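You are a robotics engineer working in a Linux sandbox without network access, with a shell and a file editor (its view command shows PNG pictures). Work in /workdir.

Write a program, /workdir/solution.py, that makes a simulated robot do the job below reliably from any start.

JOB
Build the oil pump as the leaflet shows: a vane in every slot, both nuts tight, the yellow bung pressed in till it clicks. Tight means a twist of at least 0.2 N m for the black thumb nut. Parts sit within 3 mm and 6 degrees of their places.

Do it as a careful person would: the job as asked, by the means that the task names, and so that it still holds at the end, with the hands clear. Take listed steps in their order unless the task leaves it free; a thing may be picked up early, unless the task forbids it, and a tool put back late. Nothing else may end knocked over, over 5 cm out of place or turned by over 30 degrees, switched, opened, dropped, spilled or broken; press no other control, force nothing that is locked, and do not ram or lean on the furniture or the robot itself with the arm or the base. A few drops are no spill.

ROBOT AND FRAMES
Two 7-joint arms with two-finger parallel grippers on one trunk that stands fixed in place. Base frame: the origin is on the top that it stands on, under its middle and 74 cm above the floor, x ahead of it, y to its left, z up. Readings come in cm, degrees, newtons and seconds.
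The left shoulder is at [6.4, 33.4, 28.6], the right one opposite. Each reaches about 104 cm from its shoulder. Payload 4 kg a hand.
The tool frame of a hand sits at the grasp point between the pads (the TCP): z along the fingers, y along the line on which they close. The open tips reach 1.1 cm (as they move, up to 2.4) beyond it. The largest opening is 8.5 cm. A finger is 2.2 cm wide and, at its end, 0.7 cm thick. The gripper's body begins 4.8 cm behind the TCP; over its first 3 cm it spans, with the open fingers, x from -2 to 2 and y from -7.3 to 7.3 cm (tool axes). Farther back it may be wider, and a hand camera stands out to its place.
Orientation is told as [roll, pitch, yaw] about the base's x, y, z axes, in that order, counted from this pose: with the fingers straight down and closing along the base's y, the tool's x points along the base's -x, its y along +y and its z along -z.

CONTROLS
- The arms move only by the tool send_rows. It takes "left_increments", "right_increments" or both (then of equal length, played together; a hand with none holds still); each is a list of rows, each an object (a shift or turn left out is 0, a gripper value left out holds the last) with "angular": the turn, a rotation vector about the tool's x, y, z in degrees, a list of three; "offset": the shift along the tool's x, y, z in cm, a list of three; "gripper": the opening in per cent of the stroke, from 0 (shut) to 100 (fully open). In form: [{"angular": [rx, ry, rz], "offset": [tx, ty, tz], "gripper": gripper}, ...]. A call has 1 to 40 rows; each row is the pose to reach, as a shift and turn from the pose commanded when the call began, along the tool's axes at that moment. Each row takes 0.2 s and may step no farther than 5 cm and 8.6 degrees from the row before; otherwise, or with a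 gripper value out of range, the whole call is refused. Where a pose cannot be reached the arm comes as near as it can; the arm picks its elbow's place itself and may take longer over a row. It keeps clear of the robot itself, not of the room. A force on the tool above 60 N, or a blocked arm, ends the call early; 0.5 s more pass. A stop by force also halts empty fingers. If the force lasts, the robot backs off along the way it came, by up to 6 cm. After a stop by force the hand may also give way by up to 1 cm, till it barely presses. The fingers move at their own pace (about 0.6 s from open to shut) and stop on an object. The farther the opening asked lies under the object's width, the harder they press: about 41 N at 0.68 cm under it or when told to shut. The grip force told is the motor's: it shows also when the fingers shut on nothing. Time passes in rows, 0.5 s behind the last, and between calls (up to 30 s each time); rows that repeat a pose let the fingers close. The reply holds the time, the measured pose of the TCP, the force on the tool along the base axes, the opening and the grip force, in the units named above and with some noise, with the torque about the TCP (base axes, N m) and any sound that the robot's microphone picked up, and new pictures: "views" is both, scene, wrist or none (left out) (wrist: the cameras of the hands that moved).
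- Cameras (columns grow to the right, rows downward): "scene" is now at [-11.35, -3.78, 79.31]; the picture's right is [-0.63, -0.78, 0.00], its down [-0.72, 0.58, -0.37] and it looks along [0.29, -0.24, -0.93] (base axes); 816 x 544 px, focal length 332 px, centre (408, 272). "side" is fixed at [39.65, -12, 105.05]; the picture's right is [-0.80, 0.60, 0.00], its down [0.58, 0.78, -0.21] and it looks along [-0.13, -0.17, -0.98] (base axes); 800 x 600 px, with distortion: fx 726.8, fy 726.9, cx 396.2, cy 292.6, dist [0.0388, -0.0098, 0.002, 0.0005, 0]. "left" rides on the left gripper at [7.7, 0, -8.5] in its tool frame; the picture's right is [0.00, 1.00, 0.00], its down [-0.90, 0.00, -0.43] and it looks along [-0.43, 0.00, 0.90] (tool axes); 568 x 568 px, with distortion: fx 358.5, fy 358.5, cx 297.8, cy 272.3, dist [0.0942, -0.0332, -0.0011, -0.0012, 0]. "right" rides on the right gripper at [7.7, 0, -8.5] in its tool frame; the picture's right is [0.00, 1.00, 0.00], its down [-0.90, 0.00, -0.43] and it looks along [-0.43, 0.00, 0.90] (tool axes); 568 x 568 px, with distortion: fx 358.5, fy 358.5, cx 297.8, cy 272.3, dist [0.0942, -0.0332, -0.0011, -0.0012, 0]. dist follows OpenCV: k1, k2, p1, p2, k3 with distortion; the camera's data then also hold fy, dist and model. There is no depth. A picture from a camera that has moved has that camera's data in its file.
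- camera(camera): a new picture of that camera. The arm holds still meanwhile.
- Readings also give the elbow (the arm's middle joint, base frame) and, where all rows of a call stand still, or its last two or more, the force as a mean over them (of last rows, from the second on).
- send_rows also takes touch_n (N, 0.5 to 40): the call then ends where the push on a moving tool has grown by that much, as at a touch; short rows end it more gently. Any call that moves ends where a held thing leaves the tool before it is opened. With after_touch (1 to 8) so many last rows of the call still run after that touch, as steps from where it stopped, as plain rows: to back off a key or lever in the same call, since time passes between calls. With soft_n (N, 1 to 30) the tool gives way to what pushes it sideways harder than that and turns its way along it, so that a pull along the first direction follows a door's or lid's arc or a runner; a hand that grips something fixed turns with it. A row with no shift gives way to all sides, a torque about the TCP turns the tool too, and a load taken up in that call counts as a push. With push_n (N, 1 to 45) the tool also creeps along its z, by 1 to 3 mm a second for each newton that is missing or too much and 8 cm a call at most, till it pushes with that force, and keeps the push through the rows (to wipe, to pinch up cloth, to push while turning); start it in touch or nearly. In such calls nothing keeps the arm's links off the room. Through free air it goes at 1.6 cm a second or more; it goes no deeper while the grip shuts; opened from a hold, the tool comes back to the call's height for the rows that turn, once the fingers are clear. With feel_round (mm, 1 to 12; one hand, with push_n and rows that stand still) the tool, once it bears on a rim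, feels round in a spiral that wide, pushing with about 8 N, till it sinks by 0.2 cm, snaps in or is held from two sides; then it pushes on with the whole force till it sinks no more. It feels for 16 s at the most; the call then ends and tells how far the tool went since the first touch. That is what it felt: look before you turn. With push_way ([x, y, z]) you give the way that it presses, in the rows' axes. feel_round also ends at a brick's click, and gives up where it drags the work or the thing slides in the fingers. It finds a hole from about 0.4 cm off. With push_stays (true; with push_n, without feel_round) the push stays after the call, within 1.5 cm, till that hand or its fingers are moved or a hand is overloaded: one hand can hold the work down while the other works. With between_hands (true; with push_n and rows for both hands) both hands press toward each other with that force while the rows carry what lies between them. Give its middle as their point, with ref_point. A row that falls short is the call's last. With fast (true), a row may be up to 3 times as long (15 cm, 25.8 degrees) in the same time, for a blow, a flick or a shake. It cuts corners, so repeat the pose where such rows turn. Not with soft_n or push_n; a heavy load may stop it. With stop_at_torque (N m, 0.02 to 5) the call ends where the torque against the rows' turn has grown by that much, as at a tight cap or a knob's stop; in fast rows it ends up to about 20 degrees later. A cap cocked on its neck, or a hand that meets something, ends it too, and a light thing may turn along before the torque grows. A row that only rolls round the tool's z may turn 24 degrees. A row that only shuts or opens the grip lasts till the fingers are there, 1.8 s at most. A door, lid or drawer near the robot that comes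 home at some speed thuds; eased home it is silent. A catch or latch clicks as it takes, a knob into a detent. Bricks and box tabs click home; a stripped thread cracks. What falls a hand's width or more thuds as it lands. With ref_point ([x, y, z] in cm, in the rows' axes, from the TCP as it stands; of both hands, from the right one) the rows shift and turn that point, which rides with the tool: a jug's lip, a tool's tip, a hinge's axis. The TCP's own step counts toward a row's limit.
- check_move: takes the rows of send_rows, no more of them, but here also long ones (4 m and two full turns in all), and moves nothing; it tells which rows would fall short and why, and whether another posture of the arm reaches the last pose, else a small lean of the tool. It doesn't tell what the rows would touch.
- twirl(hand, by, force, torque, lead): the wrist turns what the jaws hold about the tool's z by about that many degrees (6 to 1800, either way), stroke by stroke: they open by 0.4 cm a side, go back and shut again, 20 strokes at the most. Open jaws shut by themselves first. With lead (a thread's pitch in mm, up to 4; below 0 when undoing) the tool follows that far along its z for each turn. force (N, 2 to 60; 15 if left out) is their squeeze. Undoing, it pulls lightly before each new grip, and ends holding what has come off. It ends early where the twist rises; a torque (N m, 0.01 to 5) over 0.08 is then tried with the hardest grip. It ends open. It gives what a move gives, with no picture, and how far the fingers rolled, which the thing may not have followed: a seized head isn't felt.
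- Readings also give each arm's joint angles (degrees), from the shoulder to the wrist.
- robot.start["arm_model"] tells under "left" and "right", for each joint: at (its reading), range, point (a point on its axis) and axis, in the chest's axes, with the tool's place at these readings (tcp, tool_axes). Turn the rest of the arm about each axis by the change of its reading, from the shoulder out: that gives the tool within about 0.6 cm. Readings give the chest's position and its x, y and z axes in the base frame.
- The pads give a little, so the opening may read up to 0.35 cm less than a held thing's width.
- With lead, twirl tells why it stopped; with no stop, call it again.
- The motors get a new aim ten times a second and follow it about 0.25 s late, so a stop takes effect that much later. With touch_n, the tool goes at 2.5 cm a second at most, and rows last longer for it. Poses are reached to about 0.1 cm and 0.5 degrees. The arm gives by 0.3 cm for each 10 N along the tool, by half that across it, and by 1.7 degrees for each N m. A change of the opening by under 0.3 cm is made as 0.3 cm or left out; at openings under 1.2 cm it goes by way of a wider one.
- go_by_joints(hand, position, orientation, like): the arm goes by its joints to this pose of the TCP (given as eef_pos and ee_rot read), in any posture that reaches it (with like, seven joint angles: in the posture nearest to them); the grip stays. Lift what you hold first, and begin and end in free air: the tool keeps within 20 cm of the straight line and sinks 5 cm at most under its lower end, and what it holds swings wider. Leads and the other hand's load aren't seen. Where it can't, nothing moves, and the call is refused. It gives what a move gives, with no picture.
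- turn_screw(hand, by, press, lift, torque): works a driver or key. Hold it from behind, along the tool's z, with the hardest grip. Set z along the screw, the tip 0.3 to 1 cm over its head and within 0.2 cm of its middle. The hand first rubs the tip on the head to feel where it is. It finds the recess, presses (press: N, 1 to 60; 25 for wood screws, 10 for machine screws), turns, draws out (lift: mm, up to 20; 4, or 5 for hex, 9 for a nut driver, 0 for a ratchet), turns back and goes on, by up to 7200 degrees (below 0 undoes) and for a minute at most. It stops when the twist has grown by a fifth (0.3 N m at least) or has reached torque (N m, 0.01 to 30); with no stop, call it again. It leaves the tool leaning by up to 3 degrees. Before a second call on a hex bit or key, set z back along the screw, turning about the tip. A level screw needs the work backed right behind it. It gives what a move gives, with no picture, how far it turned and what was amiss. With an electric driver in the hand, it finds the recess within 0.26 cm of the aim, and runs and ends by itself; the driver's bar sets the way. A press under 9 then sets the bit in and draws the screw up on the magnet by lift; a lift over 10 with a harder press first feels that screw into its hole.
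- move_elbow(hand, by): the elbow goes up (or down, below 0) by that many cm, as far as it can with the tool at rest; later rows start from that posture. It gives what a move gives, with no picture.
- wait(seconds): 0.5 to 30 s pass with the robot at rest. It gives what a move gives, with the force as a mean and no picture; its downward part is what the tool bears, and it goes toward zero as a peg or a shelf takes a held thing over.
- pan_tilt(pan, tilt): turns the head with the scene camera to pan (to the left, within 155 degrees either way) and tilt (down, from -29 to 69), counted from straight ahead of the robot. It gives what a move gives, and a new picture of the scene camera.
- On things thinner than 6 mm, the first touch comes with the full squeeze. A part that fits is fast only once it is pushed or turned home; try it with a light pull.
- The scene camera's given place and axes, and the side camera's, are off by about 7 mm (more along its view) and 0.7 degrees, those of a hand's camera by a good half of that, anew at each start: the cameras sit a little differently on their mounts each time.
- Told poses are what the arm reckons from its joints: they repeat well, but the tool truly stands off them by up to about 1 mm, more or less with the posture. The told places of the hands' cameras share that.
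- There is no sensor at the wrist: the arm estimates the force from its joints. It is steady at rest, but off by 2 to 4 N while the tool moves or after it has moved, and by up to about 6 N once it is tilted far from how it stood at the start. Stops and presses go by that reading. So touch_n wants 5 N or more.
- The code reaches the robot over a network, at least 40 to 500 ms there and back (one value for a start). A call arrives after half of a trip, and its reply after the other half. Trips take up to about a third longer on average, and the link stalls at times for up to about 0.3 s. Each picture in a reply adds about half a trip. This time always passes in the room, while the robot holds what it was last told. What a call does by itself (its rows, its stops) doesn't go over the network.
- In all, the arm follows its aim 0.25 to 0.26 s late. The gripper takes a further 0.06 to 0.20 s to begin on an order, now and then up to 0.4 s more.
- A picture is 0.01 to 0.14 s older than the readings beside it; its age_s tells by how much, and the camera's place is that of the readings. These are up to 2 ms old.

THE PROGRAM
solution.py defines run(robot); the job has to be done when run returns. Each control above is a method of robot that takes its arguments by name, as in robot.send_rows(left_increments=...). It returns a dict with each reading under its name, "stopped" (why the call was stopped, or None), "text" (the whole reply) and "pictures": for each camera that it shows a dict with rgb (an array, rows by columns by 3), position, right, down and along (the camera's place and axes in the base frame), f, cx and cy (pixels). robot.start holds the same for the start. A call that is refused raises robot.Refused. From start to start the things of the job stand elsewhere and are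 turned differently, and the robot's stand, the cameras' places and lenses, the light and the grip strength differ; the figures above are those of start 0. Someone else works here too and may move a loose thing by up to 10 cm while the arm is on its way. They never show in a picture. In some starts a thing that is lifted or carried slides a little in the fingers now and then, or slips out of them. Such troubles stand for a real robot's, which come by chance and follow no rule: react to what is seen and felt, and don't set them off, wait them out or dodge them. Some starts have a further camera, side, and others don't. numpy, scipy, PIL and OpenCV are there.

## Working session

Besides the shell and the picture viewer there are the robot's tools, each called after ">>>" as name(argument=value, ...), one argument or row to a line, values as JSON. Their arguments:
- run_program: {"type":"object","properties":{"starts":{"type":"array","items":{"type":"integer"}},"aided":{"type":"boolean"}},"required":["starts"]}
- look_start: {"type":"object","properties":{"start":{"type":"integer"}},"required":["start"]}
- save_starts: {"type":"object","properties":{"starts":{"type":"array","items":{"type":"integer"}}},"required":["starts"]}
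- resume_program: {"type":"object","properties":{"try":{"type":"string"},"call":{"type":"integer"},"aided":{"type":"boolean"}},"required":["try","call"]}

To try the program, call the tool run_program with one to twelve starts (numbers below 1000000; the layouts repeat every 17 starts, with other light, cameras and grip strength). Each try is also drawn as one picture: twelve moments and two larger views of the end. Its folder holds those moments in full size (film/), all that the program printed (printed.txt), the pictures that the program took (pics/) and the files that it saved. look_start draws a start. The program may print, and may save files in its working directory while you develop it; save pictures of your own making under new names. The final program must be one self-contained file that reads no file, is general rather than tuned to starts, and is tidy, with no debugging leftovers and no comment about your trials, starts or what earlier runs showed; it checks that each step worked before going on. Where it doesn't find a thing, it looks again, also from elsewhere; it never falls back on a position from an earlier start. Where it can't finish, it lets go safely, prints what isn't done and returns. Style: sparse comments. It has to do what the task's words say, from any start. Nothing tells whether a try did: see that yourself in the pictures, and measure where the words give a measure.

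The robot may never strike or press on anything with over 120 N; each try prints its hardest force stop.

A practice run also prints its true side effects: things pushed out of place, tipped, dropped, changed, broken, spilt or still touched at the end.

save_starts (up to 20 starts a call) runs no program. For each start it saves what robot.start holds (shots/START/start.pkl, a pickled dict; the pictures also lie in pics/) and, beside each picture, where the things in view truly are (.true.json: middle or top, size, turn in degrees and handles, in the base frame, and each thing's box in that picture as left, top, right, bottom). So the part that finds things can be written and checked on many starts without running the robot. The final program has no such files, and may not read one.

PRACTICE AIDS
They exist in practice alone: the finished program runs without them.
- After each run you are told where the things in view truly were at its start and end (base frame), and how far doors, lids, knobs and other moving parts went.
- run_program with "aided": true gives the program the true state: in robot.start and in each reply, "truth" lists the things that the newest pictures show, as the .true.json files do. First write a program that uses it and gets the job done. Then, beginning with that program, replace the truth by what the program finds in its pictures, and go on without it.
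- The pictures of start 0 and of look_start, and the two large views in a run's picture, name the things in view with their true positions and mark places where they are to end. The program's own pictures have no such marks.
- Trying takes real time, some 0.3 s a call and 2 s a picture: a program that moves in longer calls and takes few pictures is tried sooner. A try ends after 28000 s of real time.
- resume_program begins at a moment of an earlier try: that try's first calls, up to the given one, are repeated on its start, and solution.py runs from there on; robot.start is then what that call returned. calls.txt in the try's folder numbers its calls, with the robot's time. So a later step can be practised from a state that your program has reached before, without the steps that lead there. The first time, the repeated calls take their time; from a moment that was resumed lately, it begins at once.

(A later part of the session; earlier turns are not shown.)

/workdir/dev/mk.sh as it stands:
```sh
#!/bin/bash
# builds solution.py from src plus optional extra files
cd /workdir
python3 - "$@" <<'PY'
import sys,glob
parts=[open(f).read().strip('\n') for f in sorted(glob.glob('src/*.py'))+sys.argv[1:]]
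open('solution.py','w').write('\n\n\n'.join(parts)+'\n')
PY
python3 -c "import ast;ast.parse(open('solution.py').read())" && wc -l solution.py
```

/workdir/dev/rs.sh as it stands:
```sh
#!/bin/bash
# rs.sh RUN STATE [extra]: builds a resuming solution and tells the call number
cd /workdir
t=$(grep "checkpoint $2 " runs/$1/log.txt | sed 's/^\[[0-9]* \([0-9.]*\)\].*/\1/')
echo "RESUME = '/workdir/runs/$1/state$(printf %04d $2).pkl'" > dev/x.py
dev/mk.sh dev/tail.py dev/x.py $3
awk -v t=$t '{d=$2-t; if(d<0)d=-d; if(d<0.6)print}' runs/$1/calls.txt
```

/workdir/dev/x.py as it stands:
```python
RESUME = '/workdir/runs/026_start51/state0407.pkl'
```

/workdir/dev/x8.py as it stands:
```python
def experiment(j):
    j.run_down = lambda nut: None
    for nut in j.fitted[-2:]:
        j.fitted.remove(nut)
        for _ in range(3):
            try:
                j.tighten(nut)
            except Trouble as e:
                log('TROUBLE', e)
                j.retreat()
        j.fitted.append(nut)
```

```bash
cd /workdir && cat src/j_job.py
```

```text
PATIENCE = 14
TIGHT = 0.2
ORDER = ['plate', 'rotor', 'ring', *['vane'] * 6, 'plate', 'cover', 'nut', 'nut', 'bung']


class Job(Handler):
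    def seat(self, z, top, fall, floor, across=0., spin=0., sweep=0., on=None, give=0.3):
        """A seat at a height over the body's foot, where things stand up to the height top."""
        base = self.body.T if on is None else flat(*on.T[:2, 3], self.cell.level, yaw_of(on.T))
        T = base @ flat(0, 0, z, spin) @ flat(across, 0)
        return Seat(T, max(STUD_TOP, top) + 1.3 - z, top - z, fall, floor + self.cell.level + 0.2, sweep, on, give)

    def seats(self, kind):
        """The free seats for the next part."""
        done = {t.kind: t for t in self.fitted}
        low, high = DECK + PLATE, DECK + PLATE + ROTOR
        if kind == 'plate':
            z = high if done else DECK
            return [self.seat(z, STUD_TOP, 1.6 - 0.6 * bool(done), z)]
        if kind == 'rotor':
            return [self.seat(low, SHAFT_TOP, 1.2, low)]
        if kind == 'ring':
            return [self.seat(low, STUD_TOP, 1.6, low)]
        if kind == 'cover':
            return [self.seat(high + PLATE, STUD_TOP, 0.8, high + PLATE)]
        if kind == 'bung':
            return [self.seat(BUNG_SEAT + 0.2, BOSS_TOP, 0, BOSS_TOP + 0.2, on=done['cover'], give=0.5)]
        if kind == 'vane':
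            seats = [self.seat(low, high, 1.6, high, SLOT, a, on=done['rotor']) for a in SIX]
        else:
            seats = [self.seat(NUT_START - 0.15, STUD_TOP, 0, BOSS_TOP, STUD, a, 80, give=0.45) for a in (0, 180)]
        return [s for s in seats if all(np.linalg.norm((t.T - s.T)[:2, 3]) > 0.7 for t in self.fitted if t.kind == kind)]

    def nests(self, kind):
        seats = [s.T for s in self.seats(kind)] if kind == ORDER[len(self.fitted)] else []
        return super().nests(kind) + seats

    def fit(self, part):
        """Brings a part to a free seat and lowers it; gives the way, with the part still in the hand."""
        arm, seats = self.arm, self.seats(part.kind)
        for _ in range(5):
            way = self.fetch(part, seats)
            if way.seat in seats:
                break
            self.put_down(way)
        else:
            raise Trouble(f'the {part.kind} could not be brought into a good grip')
        arm.travel(way.q)
        for _ in range(2 if part.kind == 'vane' else 3):
            arm.move(shifted(way.part @ inv(arm.hold), (way.seat.entry + 0.7) * UP), 0.5, touch_n=20.)
            view = arm.look()
            self.measure_hold(view)
            if gap(way.part @ inv(arm.hold), way.tool)[1] > 8:
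                way = self.planner.deliver(part, seats, inv(arm.hold), arm.width)
                if not way:
                    raise Trouble(f'the {part.kind} has turned between the pads')
                self.retreat()
                arm.travel(way.q)
                continue
            arm.register(view, [self.body] + self.fitted, self.others())
            if way.seat.on:
                before = way.seat.on.T
                fit_on_bench([view], way.seat.on, self.others(), (2.5, 1.5), (0.05, 0.05, 0.005, 0.01, 0.01, 3))
                way.part = way.seat.on.T @ inv(before) @ way.part
            if self.lower(way) < way.seat.give:
                return way
        raise Trouble(f"the {part.kind} doesn't slide into place")

    def shows(self, part, view):
        """Whether a view shows the part on the pump; if so, its place is measured."""
        self.arm.register(view, [self.body] + [t for t in self.fitted if t is not part], self.others())
        if part.kind == 'vane':
            return self.slot_filled(part, view)
        lock_on([Trace(view, part, self.others())], part, pose(np.outer(np.arange(-0.3, 1.01, 0.05), UP)))
        spin = 2 if PERIOD.get(part.kind, 1) else 0.01
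        part.score = fit_on_bench([view], part, self.others(), (2.5, 1.5), (0.06, 0.06, 0.3, 0.5, 0.5, spin))
        return part.score > 0.3 and tinted(part.kind, colour([view], part, self.others()))

    def slot_filled(self, vane, view):
        """An empty slot shows the bronze plate below; a vane is as grey as the rotor, but darker."""
        rotor, = self.cell.all('rotor')
        slot = shades([view], apply(vane.T, at(np.c_[np.arange(-3, 4) / 10, np.zeros(7)], 2.35)), [self.body])
        steel = shades([view], apply(rotor.T, at(hexagon(1.5), ROTOR)), [self.body])
        return (len(slot) > 3 and len(steel) > 1 and np.mean(warmth(slot) < np.median(warmth(steel)) + 0.06) > 0.7
                and np.median(slot) < 0.8 * np.median(steel))

    def sight(self, part):
        """Looks at a part on the pump from where the hand is, and from elsewhere if that doesn't show it."""
        place = part.T
        if self.shows(part, self.arm.look()):
            return
        self.retreat()
        for view in self.close_views(part.centre, 17, 2):
            part.T = place
            if self.shows(part, view):
                return
        part.T = place
        raise Lost(part, "isn't on its seat")

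    def push(self, part, points, height, force):
        ways = [self.planner.poke(apply(part.T, point), part) for point in points]
        if not any(ways):
            raise Trouble(f'no room to press the {part.kind}')
        for way in filter(None, ways):
            self.press(part, way, height + 0.03 * force, force)

    def stack(self, part):
        self.release(self.fit(part))
        self.arm.fingers(max(self.arm.opening, 5))

    def bed(self, part):
        """Makes sure that a part lies all the way down."""
        seat = min(self.seats(part.kind), key=lambda s: np.linalg.norm(s.T[:3, 3] - part.centre))
        for last in (False, True):
            self.sight(part)
            height = part.T[2, 3] - seat.T[2, 3]
            if height < 0.25:
                return
            if not last:
                self.push(part, part.shape.spots[[0, 3]], height, 15.)
                part.T = shifted(part.T, -height * UP)
        part.askew = True
        raise Trouble(f'the {part.kind} hangs above its seat')

    def start_nut(self, nut):
        """Sets a nut on a stud and turns it till a light pull shows that the thread has it."""
        arm = self.arm
        way = self.fit(nut)
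        pressed, axis = arm.goal, way.part[:3, 3]
        arm.play([swung(pressed, axis, -a) for a in np.linspace(0, way.seat.sweep, 14)[1:]])
        before = arm.T
        arm.move(shifted(arm.goal, (before[2, 3] - arm.goal[2, 3] + 0.3) * UP), 0.15)
        if arm.T[2, 3] - before[2, 3] > 0.17:
            raise Trouble("the nut didn't take the thread")
        arm.move(before, 0.15)
        way.part = flat(*axis[:2], self.cell.level + NUT_START)
        self.release(way)

    def stroke(self, turns, slack):
        """Turns the nut in the hardest grip, then opens and goes back."""
        arm = self.arm
        stopped = arm.play(turns, 0)
        if not stopped or 'left the' in stopped:
            reached = np.argmin([gap(T, arm.goal)[1] for T in turns])
            stopped = arm.play([turns[reached], *turns[reached::-1]] if stopped else turns[::-1], slack)
        if stopped:
            raise Trouble(f'the hand was stopped at the nut: {stopped}')

    def run_down(self, nut):
        """Turns the nut in strokes till it sinks no more and the pads slip on it in their hardest grip."""
        arm, width = self.arm, FACES['nut'][0].width
        seat = flat(*nut.T[:2, 3], self.cell.level + NUT_SEAT)
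        way = self.planner.strokes(nut, shifted(seat, 0.1 * UP))
        arm.fingers(width + 1.4)
        self.planner.shunned.append(way.tool)
        arm.travel(way.q)
        self.sight(nut)
        tool = shifted(way.tool, (nut.T - seat)[:3, 3] * (1, 1, 0))
        if gap(arm.T, way.hover)[0] > 1 or arm.move(tool, 0.5, touch_n=TOUCH):
            raise Trouble("the fingers can't get round the nut")
        self.planner.shunned.pop()
        turns = [swung(tool, nut.T[:3, 3], -a) for a in np.linspace(0, way.sweep, int(way.sweep / 8) + 2)]
        heights = []
        for _ in range(12):
            arm.fingers(width + 1.4)
            if not self.shows(nut, arm.look()):
                raise Trouble('the nut is hard to see')
            heights.append(nut.T[2, 3] - seat[2, 3])
            if len(heights) > 2 and heights[-3] - heights[-1] < 0.16:
                if heights[-1] < 0.26:
                    arm.move(shifted(tool, LIFT * UP), 0.7)
                    return
                if heights[-1] > 0.5:
                    nut.askew = True
                    break
            for _ in range(round(450 / way.sweep)):
                self.stroke(turns, width + 0.8)
        raise Trouble("the nut doesn't run down")

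    def roll(self, way):
        """Presses one pad on a nut's rim and draws it along; gives the greatest twist that the nut bore."""
        arm = self.arm
        zero, start = arm.read('wrist_force'), arm.T[:3, 3]
        wanted, twist = np.array([way.bite, 0., 0.]), 0.
        for _ in range(40):
            force, moved = way.axes @ (arm.read('wrist_force') - zero), way.axes @ (arm.T[:3, 3] - start)
            twist = max(twist, -force[1] * RIM / 100)
            if twist > 1.4 * TIGHT or (abs(moved) > (1.2, 1.1, 0.5)).any():
                break
            if force[0] > way.bite - 4 or wanted[1]:
                wanted[1] = force[1] - 10
            arm.strain(shifted(arm.goal, np.clip((force - wanted) / 45, -0.35, 0.35) @ way.axes))
        arm.strain(arm.T)
        arm.move(shifted(arm.T, 0.5 * way.axes[0]), 0.2)
        return twist

    def tighten(self, nut):
        """Runs the nut down, then measures its twist with one pad, which can press harder than the grip does."""
        arm = self.arm
        self.run_down(nut)
        way = self.planner.rub(nut)
        self.planner.shunned.append(way.tool)
        arm.travel(way.q)
        arm.fingers(STROKE)
        arm.register(arm.look(), [self.body] + self.fitted, self.others())
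        for _ in range(3):
            if arm.move(way.tool, 0.5, touch_n=TOUCH):
                raise Trouble("the pad can't get to the nut's rim")
            if self.roll(way) > 1.25 * TIGHT:
                arm.move(shifted(arm.goal, LIFT * UP), 0.7)
                return
        raise Trouble("the nut isn't tight")

    def set_bung(self, bung):
        """Sets the bung in its hole and pushes it on while the pads keep it straight."""
        way = self.fit(bung)
        self.cell.clicks = 0
        self.arm.move(shifted(self.arm.goal, -0.9 * UP), 0.1, touch_n=22.)
        self.release(way)
        self.arm.fingers(5)

    def press_home(self, bung):
        for force in (30., 40., 40., None):
            self.sight(bung)
            height = bung.T[2, 3] - self.cell.level - BUNG_SEAT
            if height < (0.5 if self.cell.clicks else 0.15):
                return
            if force:
                self.cell.clicks = 0
                self.push(bung, [(0, 0, 2)], height, force)
        bung.askew = True
        raise Trouble("the bung doesn't click home")

    def survey(self):
        self.find_pump()
        self.take_stock(self.overview)
        self.study_pump()

    def add(self, kind):
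        """Fits one part; any that lies on the pump is taken first."""
        if not self.loose(kind) and kind not in self.last_seen:
            self.take_stock(self.sweep(self.arm))
        loose = sorted(self.loose(kind), key=lambda t: self.body.clearance(t) > 2.9)
        part = loose[0] if loose else self.search(kind, self.last_seen.get(kind, self.body.centre))
        place, finish = {'nut': (self.start_nut, self.tighten),
                         'bung': (self.set_bung, self.press_home)}.get(kind, (self.stack, self.bed))
        seat = nested(part, [s.T for s in self.seats(kind)])
        if part.askew or seat is None or part.bottom - seat[2, 3] > 0.9:
            place(part)
        elif kind not in ('nut', 'bung'):
            part.T = seat
        finish(part)
        self.fitted.append(part)
        self.planner.shunned.clear()

    def recover(self, trouble):
        """Gets the hands free, and finds a part that has been lost."""
        if isinstance(trouble, Lost):
            self.cell.things.remove(trouble.part)
            self.last_seen[trouble.part.kind] = trouble.part.centre
        self.retreat()
        if self.arm.held:
            self.set_down()
        if self.arm is not self.main:
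            self.dismiss()
        if isinstance(trouble, Lost):
            lost = trouble.part
            if lost.misses > 2:
                self.ghosts.append(lost.centre)
            found = self.search(lost.kind, lost.centre)
            found.misses = lost.misses * (np.linalg.norm(found.centre - lost.centre) < 1)

    def assemble(self):
        trouble, patience = None, PATIENCE
        while len(self.fitted) < len(ORDER):
            try:
                if trouble:
                    self.recover(trouble)
                self.add(ORDER[len(self.fitted)])
                trouble, patience = None, PATIENCE
            except Trouble as new:
                trouble, patience = new, patience - (5 if isinstance(new, Missing) else 1)
                if patience <= 0:
                    raise

    def leave(self):
        """Lets go of anything that is held, and takes the hands away from the work."""
        with contextlib.suppress(Trouble):
            self.retreat()
            if self.arm.held:
                self.set_down()
        with contextlib.suppress(Trouble):
            self.park(self.arm)


def run(robot):
    job = Job(robot)
    try:
        job.survey()
        job.assemble()
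    except Trouble as trouble:
        print(f"Not done: {', '.join(ORDER[len(job.fitted):])} ({trouble}).")
    if job.body:
        job.leave()
```

```bash
cd /workdir && dev/rs.sh 026_start52 440 "dev/xr.py dev/x8.py"
```

```text
2761 solution.py
425 1112.7 s send_rows
```

>>> resume_program(
  try="026_start52",
  call=425,
  aided=true,
)

```text
start 52: the program ran to its end; ended at 1293 s after 135 calls; force stops 0; side effects: none; picture: runs/041_start52/film.png
truly, at the start (base frame, cm): port plate middle [20.0, -72.5, 2.2], turned 90.0 degrees; port plate middle [11.0, -72.5, 2.2], turned 90.0 degrees; pump rotor middle [31.6, -69.3, 1.2], turned 157.0 degrees; cam ring middle [25.7, -58.5, 1.2], turned -54.0 degrees; pump vane middle [18.5, -25.2, 1.8], turned -180.0 degrees; pump vane middle [18.5, -21.0, 1.8], turned -180.0 degrees; pump vane middle [18.5, -16.8, 1.8], turned -180.0 degrees; pump vane middle [11.0, -25.2, 1.8], turned -180.0 degrees; pump vane middle [11.0, -21.0, 1.8], turned -180.0 degrees; pump vane middle [11.0, -16.8, 1.8], turned -180.0 degrees; pump cover middle [8.6, -45.0, 0.9], turned -57.0 degrees; black thumb nut middle [22.5, -31.6, 0.8], turned -63.0 degrees; black thumb nut middle [36.7, -51.2, 0.8], turned 13.0 degrees; priming bung middle [35.6, -38.4, 1.0], turned -159.0 degrees; spares box right front ear middle [30.9, 13.2, 0.2], turned to -0.0 degrees (shut 90.0, open 0.0); spares box inner wall middle [21.0, 8.3, 0.2], turned to 0.0 degrees (shut 90.0, open 0.0)
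truly, at the end (base frame, cm): port plate middle [16.5, -46.0, 6.1], turned -90.0 degrees; port plate middle [16.5, -46.0, 3.1], turned 90.0 degrees; pump rotor middle [16.5, -46.0, 4.6], turned 90.0 degrees; cam ring middle [16.5, -46.0, 4.6], turned -90.0 degrees; pump cover middle [16.5, -46.0, 7.2], turned 89.0 degrees; black thumb nut middle [16.5, -50.0, 8.3], turned -174.0 degrees; black thumb nut middle [16.5, -42.0, 8.3], turned 154.0 degrees; priming bung middle [35.6, -38.4, 1.0], turned -159.0 degrees; pump leaflet middle [-11.8, -43.6, 13.3], turned 94.0 degrees; spares box right back ear middle [30.9, 33.2, 0.2], turned to 0.0 degrees (shut 90.0, open 0.0); spares box right side middle [30.9, 23.3, 0.2], turned to 0.0 degrees (shut 90.0, open 0.0); spares box right lid wing middle [29.9, 43.0, 0.2], turned to 0.0 degrees (shut 90.0, open 0.0); spares box back wall middle [21.0, 33.3, 0.2], turned to -0.0 degrees (shut 90.0, open 0.0); spares box middle [21.0, 23.3, 0.2], turned 0.0 degrees; spares box lid middle [21.0, 42.7, 0.2], turned to 0.0 degrees (shut 90.0, open 0.0)
truly, parts that move: spares box right front ear turns from 90 (shut) to 0 (open) degrees: -0 at the start, -0 to -0 on the way, -0 at the end; spares box inner wall turns from 90 (shut) to 0 (open) degrees: 0 at the start, 0 to 0 on the way, 0 at the end; spares box right back ear turns from 90 (shut) to 0 (open) degrees: 0 at the start, 0 to 0 on the way, 0 at the end; spares box right side turns from 90 (shut) to 0 (open) degrees: 0 at the start, 0 to 0 on the way, 0 at the end; spares box wall top turns from 90 (shut) to 0 (open) degrees: -0 at the start, -0 to -0 on the way, -0 at the end; spares box left front ear turns from 90 (shut) to 0 (open) degrees: -0 at the start, -0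 to -0 on the way, -0 at the end; spares box right lid wing turns from 90 (shut) to 0 (open) degrees: 0 at the start, 0 to 0 on the way, 0 at the end; spares box back wall turns from 90 (shut) to 0 (open) degrees: -0 at the start, -0 to -0 on the way, -0 at the end
```

```bash
cd /workdir && cat runs/041_start52/printed.txt | tail -30; echo ------; grep -E "rub|twist|yaw|TROUBLE|stop" runs/041_start52/log.txt | cut -c1-200; cat src/e_arm.py
```

```text
------
[440 1115] rub 0.23 46 lean 5 [-0.98  0.21 -0.  ] [-59.34  10.2    0.   137.54  -5.75  36.09 142.1 ]
[461 1153]   twist 0.296 bite 46 calls 15
[461 1153] {'name': 'black thumb nut', 'centre': [16.5, -50.0, 8.3], 'size': [2.6, 2.6, 1.5], 'yaw': -173.0, 'tilt': 0, 'foot_top_z': [7.6, 9.1]}
[461 1153]    yaw -173.0
[462 1155] rub 0.24 46 lean -5 [-0.98  0.21  0.  ] [-59.34  10.2    0.   137.54  -5.75  36.09 -37.9 ]
[480 1184]   twist 0.311 bite 46 calls 14
[480 1184]    yaw -173.0
[481 1185] rub 0.58 46 lean -15 [ 0.91  0.41 -0.  ] [-66.05  15.04   0.   133.29   0.02  46.67   0.04]
[504 1212]   twist 0.279 bite 46 calls 19
[504 1212]    yaw -174.0
[505 1214] rub 1.42 46 lean -25 [ 0.91  0.41 -0.  ] [-66.97  17.06 -10.   137.79  -1.27  50.11  -8.22]
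[526 1237]   twist 0.252 bite 46 calls 17
[526 1237]    yaw 155.0
[527 1238] rub 1.45 46 lean -20 [ 0.5   0.87 -0.  ] [-59.32  14.98 -20.   138.42  11.03  47.9    0.19]
[547 1261]   twist 0.286 bite 46 calls 16
[547 1261]    yaw 155.0
[548 1263] rub 1.49 46 lean 30 [ 1. -0.  0.] [-103.47   24.55  -40.    138.06    2.71   49.91  150.11]
[568 1292]   twist 0.284 bite 46 calls 14
[568 1292]    yaw 154.0
STROKE = 8.55
ROOMY = 3.
GRAZE = 0.15
SWIVELS = np.arange(-90, 91, 10.)
HEAD_POST = [((0, 0, 0), (0, 0, 3), 6.3), ((4.2, 0, 9), (-9, 0, 9), 4.9), ((0, 0, 9), (-13, 0, 75), 3.6),
             ((-12, 0, 76), (-12, 0, 84), 12.)]


class Cell:
    """The robot, its latest readings, and what is known to stand on the bench."""

    def __init__(self, robot):
        self.robot, self.now = robot, robot.start
        self.things, self.level, self.clicks = [], 0., 0
        self.arms = [Arm(self, side) for side in ('left', 'right')]

    def all(self, kind):
        return [t for t in self.things if t.kind == kind]


class Arm:
    def __init__(self, cell, side):
        self.cell, self.side, self.lens = cell, side, Lens()
        self.chain = Chain(cell.now['arm_model'][side], cell.now['chest position'])
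        self.foot = self.chain.shoulder * (1, 1, 0)
        self.held, self.hold, self.width = None, None, 0.
        self.bias, self.aim = np.eye(4), self.reckoned
        self._posts = None

    @property
    def reckoned(self):
        R = Rotation.from_euler('xyz', self.read('ee_rot'), degrees=True).as_matrix()
        return pose(self.read('eef_pos'), R @ DOWN)

    @property
    def T(self):
        """The tool's pose, with what the last picture showed of the arm's own error."""
        return self.bias @ self.reckoned

    @property
    def goal(self):
        """The pose last commanded, from which rows count."""
        return self.bias @ self.aim

    @property
    def q(self):
        return self.read('joint angles')

    @property
    def opening(self):
        return float(self.read('opening'))

    def read(self, name):
        return np.array(self.cell.now[f'{self.side}_{name}'], float)

    def column(self):
        return [(self.foot, self.foot + 20 * UP, 5.9), (self.foot + 22 * UP, self.foot + 29 * UP, 7.2)]

    def posts(self):
        """The rest of the robot as capsules, with the margin that the robot itself keeps."""
        if self._posts is None:
            other, = [arm for arm in self.cell.arms if arm is not self]
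            joints = [T[:3, 3] for T in other.chain.frames(other.q)]
            links = [(a, b, r) for a, b, r in zip(joints, joints[1:], (8., 8., 11.))]
            self._posts = [(np.array(a, float), np.array(b, float), r) for a, b, r in HEAD_POST + other.column() + links]
        return self._posts

    def hand_room(self, T, opening, skip=(), enough=ROOMY):
        """How far the hand stays from the bench, the things and the robot."""
        hand = Hand.at(opening)
        cloud = apply(T, hand.cloud)
        least = min(enough, cloud[:, 2].min() - self.cell.level + GRAZE)
        middle = apply(T, [0, 0, -11])
        for a, b, r in self.column() + self.posts():
            if least > 0 and line_distance(middle, a, b) < r + 15 + least:
                least = min(least, line_distance(cloud, a, b).min() - r)
        things = [t for t in self.cell.things if t not in skip and t is not self.held]
        if things and least > 0:
            back = inv(T)
            apart = box_distance(hand.poses, hand.half, apply(back, [t.centre for t in things]))
            for thing, distances in zip(things, apart.T):
                near = distances < thing.shape.radius + least
                if least > 0 and near.any():
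                    least = thing.distance(cloud, least)
                    points = apply(back @ thing.T, thing.shape.cloud)
                    least = min(least, box_distance(hand.poses[near], hand.half[near], points).min())
        return least

    def link_room(self, q):
        """How far the links stay from tall things and the robot, for any number of postures."""
        shoulder, elbow, wrist, tool = self.chain.frames(q)
        s, e, w = (T[..., None, :3, 3] for T in (shoulder, elbow, wrist))
        share = np.linspace(0, 1, 7)[:, None]
        lower = np.concatenate([e + share * (w - e), w + 8 * tool[..., None, :3, 2]], -2)
        points = np.concatenate([s + share[1:] * (e - s), lower], -2)
        room = [line_distance(points, a, b).min(-1) - r - 5.2 for a, b, r in self.posts()]
        room += [line_distance(lower, a, b).min(-1) - r - 4.6 for a, b, r in self.column()]
        room.append(points[..., 2].min(-1) - 14)
        hand = apply(tool, [(0, 0, -20), (0, 0, -12), (0, 0, -4), (6.5, -3, -15), (6.5, 3, -15), (7, 0, -10)])
        room.append((line_distance(hand, s, e) - (4.5, 4.5, 6, 2.5, 2.5, 2.5)).min(-1) - 6)
        for thing in self.cell.all('leaflet'):
            room.append(thing.shape.solids[0].distance(apply(inv(thing.T), points)).min(-1) - 6.5)
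        return np.min(room, axis=0)

    def postures(self, poses, slack=3.):
        """Joint paths through these poses, one for each elbow place, and what each costs (inf if it won't do)."""
        q = self.chain.solve(np.asarray(poses)[..., None, :, :, :], SWIVELS[:, None])
        free = np.minimum(q - self.chain.low, self.chain.high - q).min(-2)
        steady = abs(np.diff(q, axis=-2)).max((-1, -2), initial=0) < 45
        with np.errstate(invalid='ignore'):
            fit = (free.min(-1) > slack) & steady & (q[..., 5].min(-1) > 12) & (q[..., 3].min(-1) > 15)
        tight = np.maximum(1 - free / (15, 15, 15, 9, 15, 12, 20), 0) ** 2
        return q, np.where(fit, tight.sum(-1) * 3 + (SWIVELS / 70) ** 2, np.inf)

    def posture(self, poses, near=None):
        """The best joint path through these poses and its cost, or None."""
        q, cost = self.postures(poses)
        if near is not None:
            cost = cost + np.nan_to_num(abs(q[:, 0] - near).max(-1)) / 200
        for i in np.argsort(cost)[:np.isfinite(cost).sum()]:
            if self.link_room(q[i]).min() > 0.3:
                return q[i], cost[i]
        return None

    def room(self, q, enough=ROOMY):
        """How far hand and load stay from everything in this posture."""
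        T = self.chain.tool(q)
        least = self.hand_room(T, self.opening, enough=enough)
        if self.held:
            load = Thing('load', T @ self.hold, self.held.shape)
            cloud = apply(load.T, load.shape.corners)
            least = min([least, cloud[:, 2].min() - self.cell.level]
                        + [line_distance(cloud, a, b).min() - r + 1 for a, b, r in self.column() + self.posts()]
                        + [load.clearance(t, enough) for t in self.cell.things if t is not self.held])
        return least

    def clear(self, a, b, margins):
        """Whether the straight way between two postures is free; the margin grows away from its ends."""
        tools = self.chain.tool(np.linspace(a, b, 9))
        length = np.linalg.norm(np.diff(tools[:, :3, 3], axis=0), axis=1).sum() + abs(b - a).max() / 8
        share = np.linspace(0, 1, int(length / 1.5) + 3)[1:-1]
        path = a + share[:, None] * (b - a)
        need = np.minimum(np.minimum(margins[0] + 0.1 * length * share, margins[1] + 0.1 * length * (1 - share)), 2.2)
        if self.link_room(path).min() < min(0, *self.link_room(np.array([a, b]))):
            return False
        order = np.argsort(np.arange(len(share)) * 0.618 % 1)
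        return all(self.room(path[i], need[i] + 0.01) >= need[i] for i in order)

    def route(self, goal):
        """Postures that lead to the goal through free air."""
        start = self.q
        ends = [min(0.6 * self.room(q), self.room(q)) - 0.05 for q in (start, goal)]
        if self.clear(start, goal, ends):
            return [goal]
        rng = np.random.default_rng(0)

        def stops(q):
            T = self.chain.tool(q)
            out = unit((T[:3, 3] - self.foot) * (1, 1, 0))
            for up, away in sorted(itertools.product((3, 7, 12, 20, 30), (0, 5, 11, -8)), key=lambda p: p[0] + abs(p[1])):
                yield self.chain.solve(shifted(T, up * UP + away * out), q[2])
            for spread in np.linspace(8, 45, 60):
                yield q + rng.normal(0, spread, 7) + (goal + start - 2 * q) * rng.uniform(0, 0.5)

        reached = [[(start, ends[0])], [(goal, ends[1])]]
        for pair in zip(stops(start), stops(goal)):
            for side, q in enumerate(pair):
                if self.chain.slack(q) < 3 or self.link_room(q) < 0.5 or self.room(q) < 2.2:
                    continue
                root, margin = reached[side][0]
                if self.clear(root, q, (margin, 2)):
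                    reached[side].append((q, 2))
                    for other, margin in reached[1 - side][:1] + reached[1 - side][1:][-3:]:
                        if self.clear(q, other, (2, margin)):
                            return [v for v in ((q, other), (other, q))[side] if v is not start and v is not goal] + [goal]
        raise Blocked('no free way for the arm')

    def call(self, control, aims=None, **arguments):
        """Runs a control that is to lead the tool through these poses."""
        try:
            self.cell.now = getattr(self.cell.robot, control)(**arguments)
        except self.cell.robot.Refused as refusal:
            raise Refusal(f'the robot refused a move: {refusal}') from None
        self.cell.clicks += bool(re.search('heard.*(snap|click)', self.cell.now['text']))
        for arm in self.cell.arms:
            if arm is not self:
                arm._posts = None
        if aims is None:
            self.aim = self.reckoned
        elif self.cell.now['stopped'] or gap(aims[-1], self.reckoned)[0] > 0.6:
            passed = np.vstack([between(a, b, np.arange(11) / 10) for a, b in zip([self.aim, *aims], aims)])
            nearest = passed[np.linalg.norm(passed - self.reckoned, axis=(1, 2)).argmin()]
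            self.aim = nearest if gap(nearest, self.reckoned)[0] < 0.25 else self.reckoned
        else:
            self.aim = aims[-1]
        if self.held:
            self.held.T = self.T @ self.hold
            if self.opening < 0.6 * self.width - 0.1 or 'left the' in (self.cell.now['stopped'] or ''):
                part, self.held = self.held, None
                raise Lost(part, 'slipped out of the fingers')
        return self.cell.now['stopped']

    def travel(self, goal):
        self.bias = np.eye(4)
        for stop in self.route(goal):
            start = self.q
            for legs in range(1, 9):
                path = self.chain.tool(np.linspace(start, stop, 8 * legs + 1))[:, :3, 3]
                pieces = [path[8 * i:8 * i + 9] for i in range(legs)]
                if all(line_distance(p, p[0], p[-1] + 1e-6).max() < 9 and p[:, 2].min() > min(p[0, 2], p[-1, 2]) - 3
                       for p in pieces):
                    break
            for q in np.linspace(start, stop, legs + 1)[1:]:
                self.leg(q)

    def leg(self, q, splits=2):
        """Goes straight to a posture; if the robot refuses that, in shorter legs, and lastly in rows."""
        T = self.chain.tool(q)
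        angles = Rotation.from_matrix(T[:3, :3] @ DOWN).as_euler('xyz', degrees=True)
        try:
            stopped = self.call('go_by_joints', [T], hand=self.side, position=T[:3, 3].tolist(),
                                orientation=angles.tolist(), like=q.tolist())
        except Refusal:
            if splits:
                self.leg((self.q + q) / 2, splits - 1)
                return self.leg(q, splits - 1)
            stopped = self.play(self.chain.tool(np.linspace(self.q, q, int(abs(q - self.q).sum() / 4) + 2)[1:]))
        if stopped or gap(self.T, T)[0] > 1.5:
            raise Trouble(f'the arm was stopped on its way: {stopped}')

    def play(self, poses, opening=None, **options):
        """Runs through the poses, one for each row; tells why it stopped early, if it did."""
        poses = np.asarray(poses)
        grips = [{} if w is None else {'gripper': float(np.clip(100 * w / STROKE, 0, 100))}
                 for w in np.broadcast_to(opening, len(poses))]
        for i in range(0, len(poses), 40):
            some = poses[i:i + 40]
            options[f'{self.side}_increments'] = [
                dict(offset=M[:3, 3].tolist(), angular=turn_of(M[:3, :3]).tolist(), **grip)
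                for M, grip in zip(inv(self.goal) @ some, grips[i:])]
            stopped = self.call('send_rows', None if 'push_n' in options else inv(self.bias) @ some, **options)
            if stopped:
                return stopped
        return None

    def line(self, T, step):
        distance, angle = gap(self.goal, T)
        n = int(np.ceil(max(distance / step, angle / 6, 1)))
        return between(self.goal, T, np.arange(1, n + 1) / n)

    def move(self, T, step=1.5, **options):
        return self.play(self.line(T, step), **options)

    def strain(self, T):
        """Moves the commanded pose while the hand is held back by what it bears on."""
        if self.move(T, 0.2):
            raise Trouble('the hand was stopped while it pushed')
        self.aim = inv(self.bias) @ T

    def settle(self, T):
        """Goes to a pose in free air, and trims off any error beyond the joints' dead band."""
        for _ in range(3):
            if self.move(T, 0.5, touch_n=20.):
                raise Trouble('the hand met something')
            distance, angle = gap(self.T, T)
            if distance < 0.075 and angle < 0.5:
                return
            self.aim = between(self.aim, self.reckoned, 0.7)
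        if distance > 0.3:
            raise Trouble('the arm falls short of its aim')

    def fingers(self, opening):
        self.play([self.goal], opening)

    def look(self):
        picture = self.cell.robot.camera(camera=self.side)['pictures'][self.side]
        view = View(picture, self.lens, self.T, self.opening)
        view.told = self.bias @ view.told
        return view

    def register(self, view, things, others):
        """Corrects the arm's pose by where a view shows things whose places are known."""
        before = view.T
        refine([Trace(view, t, others) for t in things], {view: (0.08, 0.08, 0.08, 0.12, 0.12, 0.12)}, (4, 2.5, 1.5))
        change = view.T @ inv(before)
        self.bias, view.tool = change @ self.bias, change @ view.tool
        if self.held:
            self.held.T = self.T @ self.hold
```

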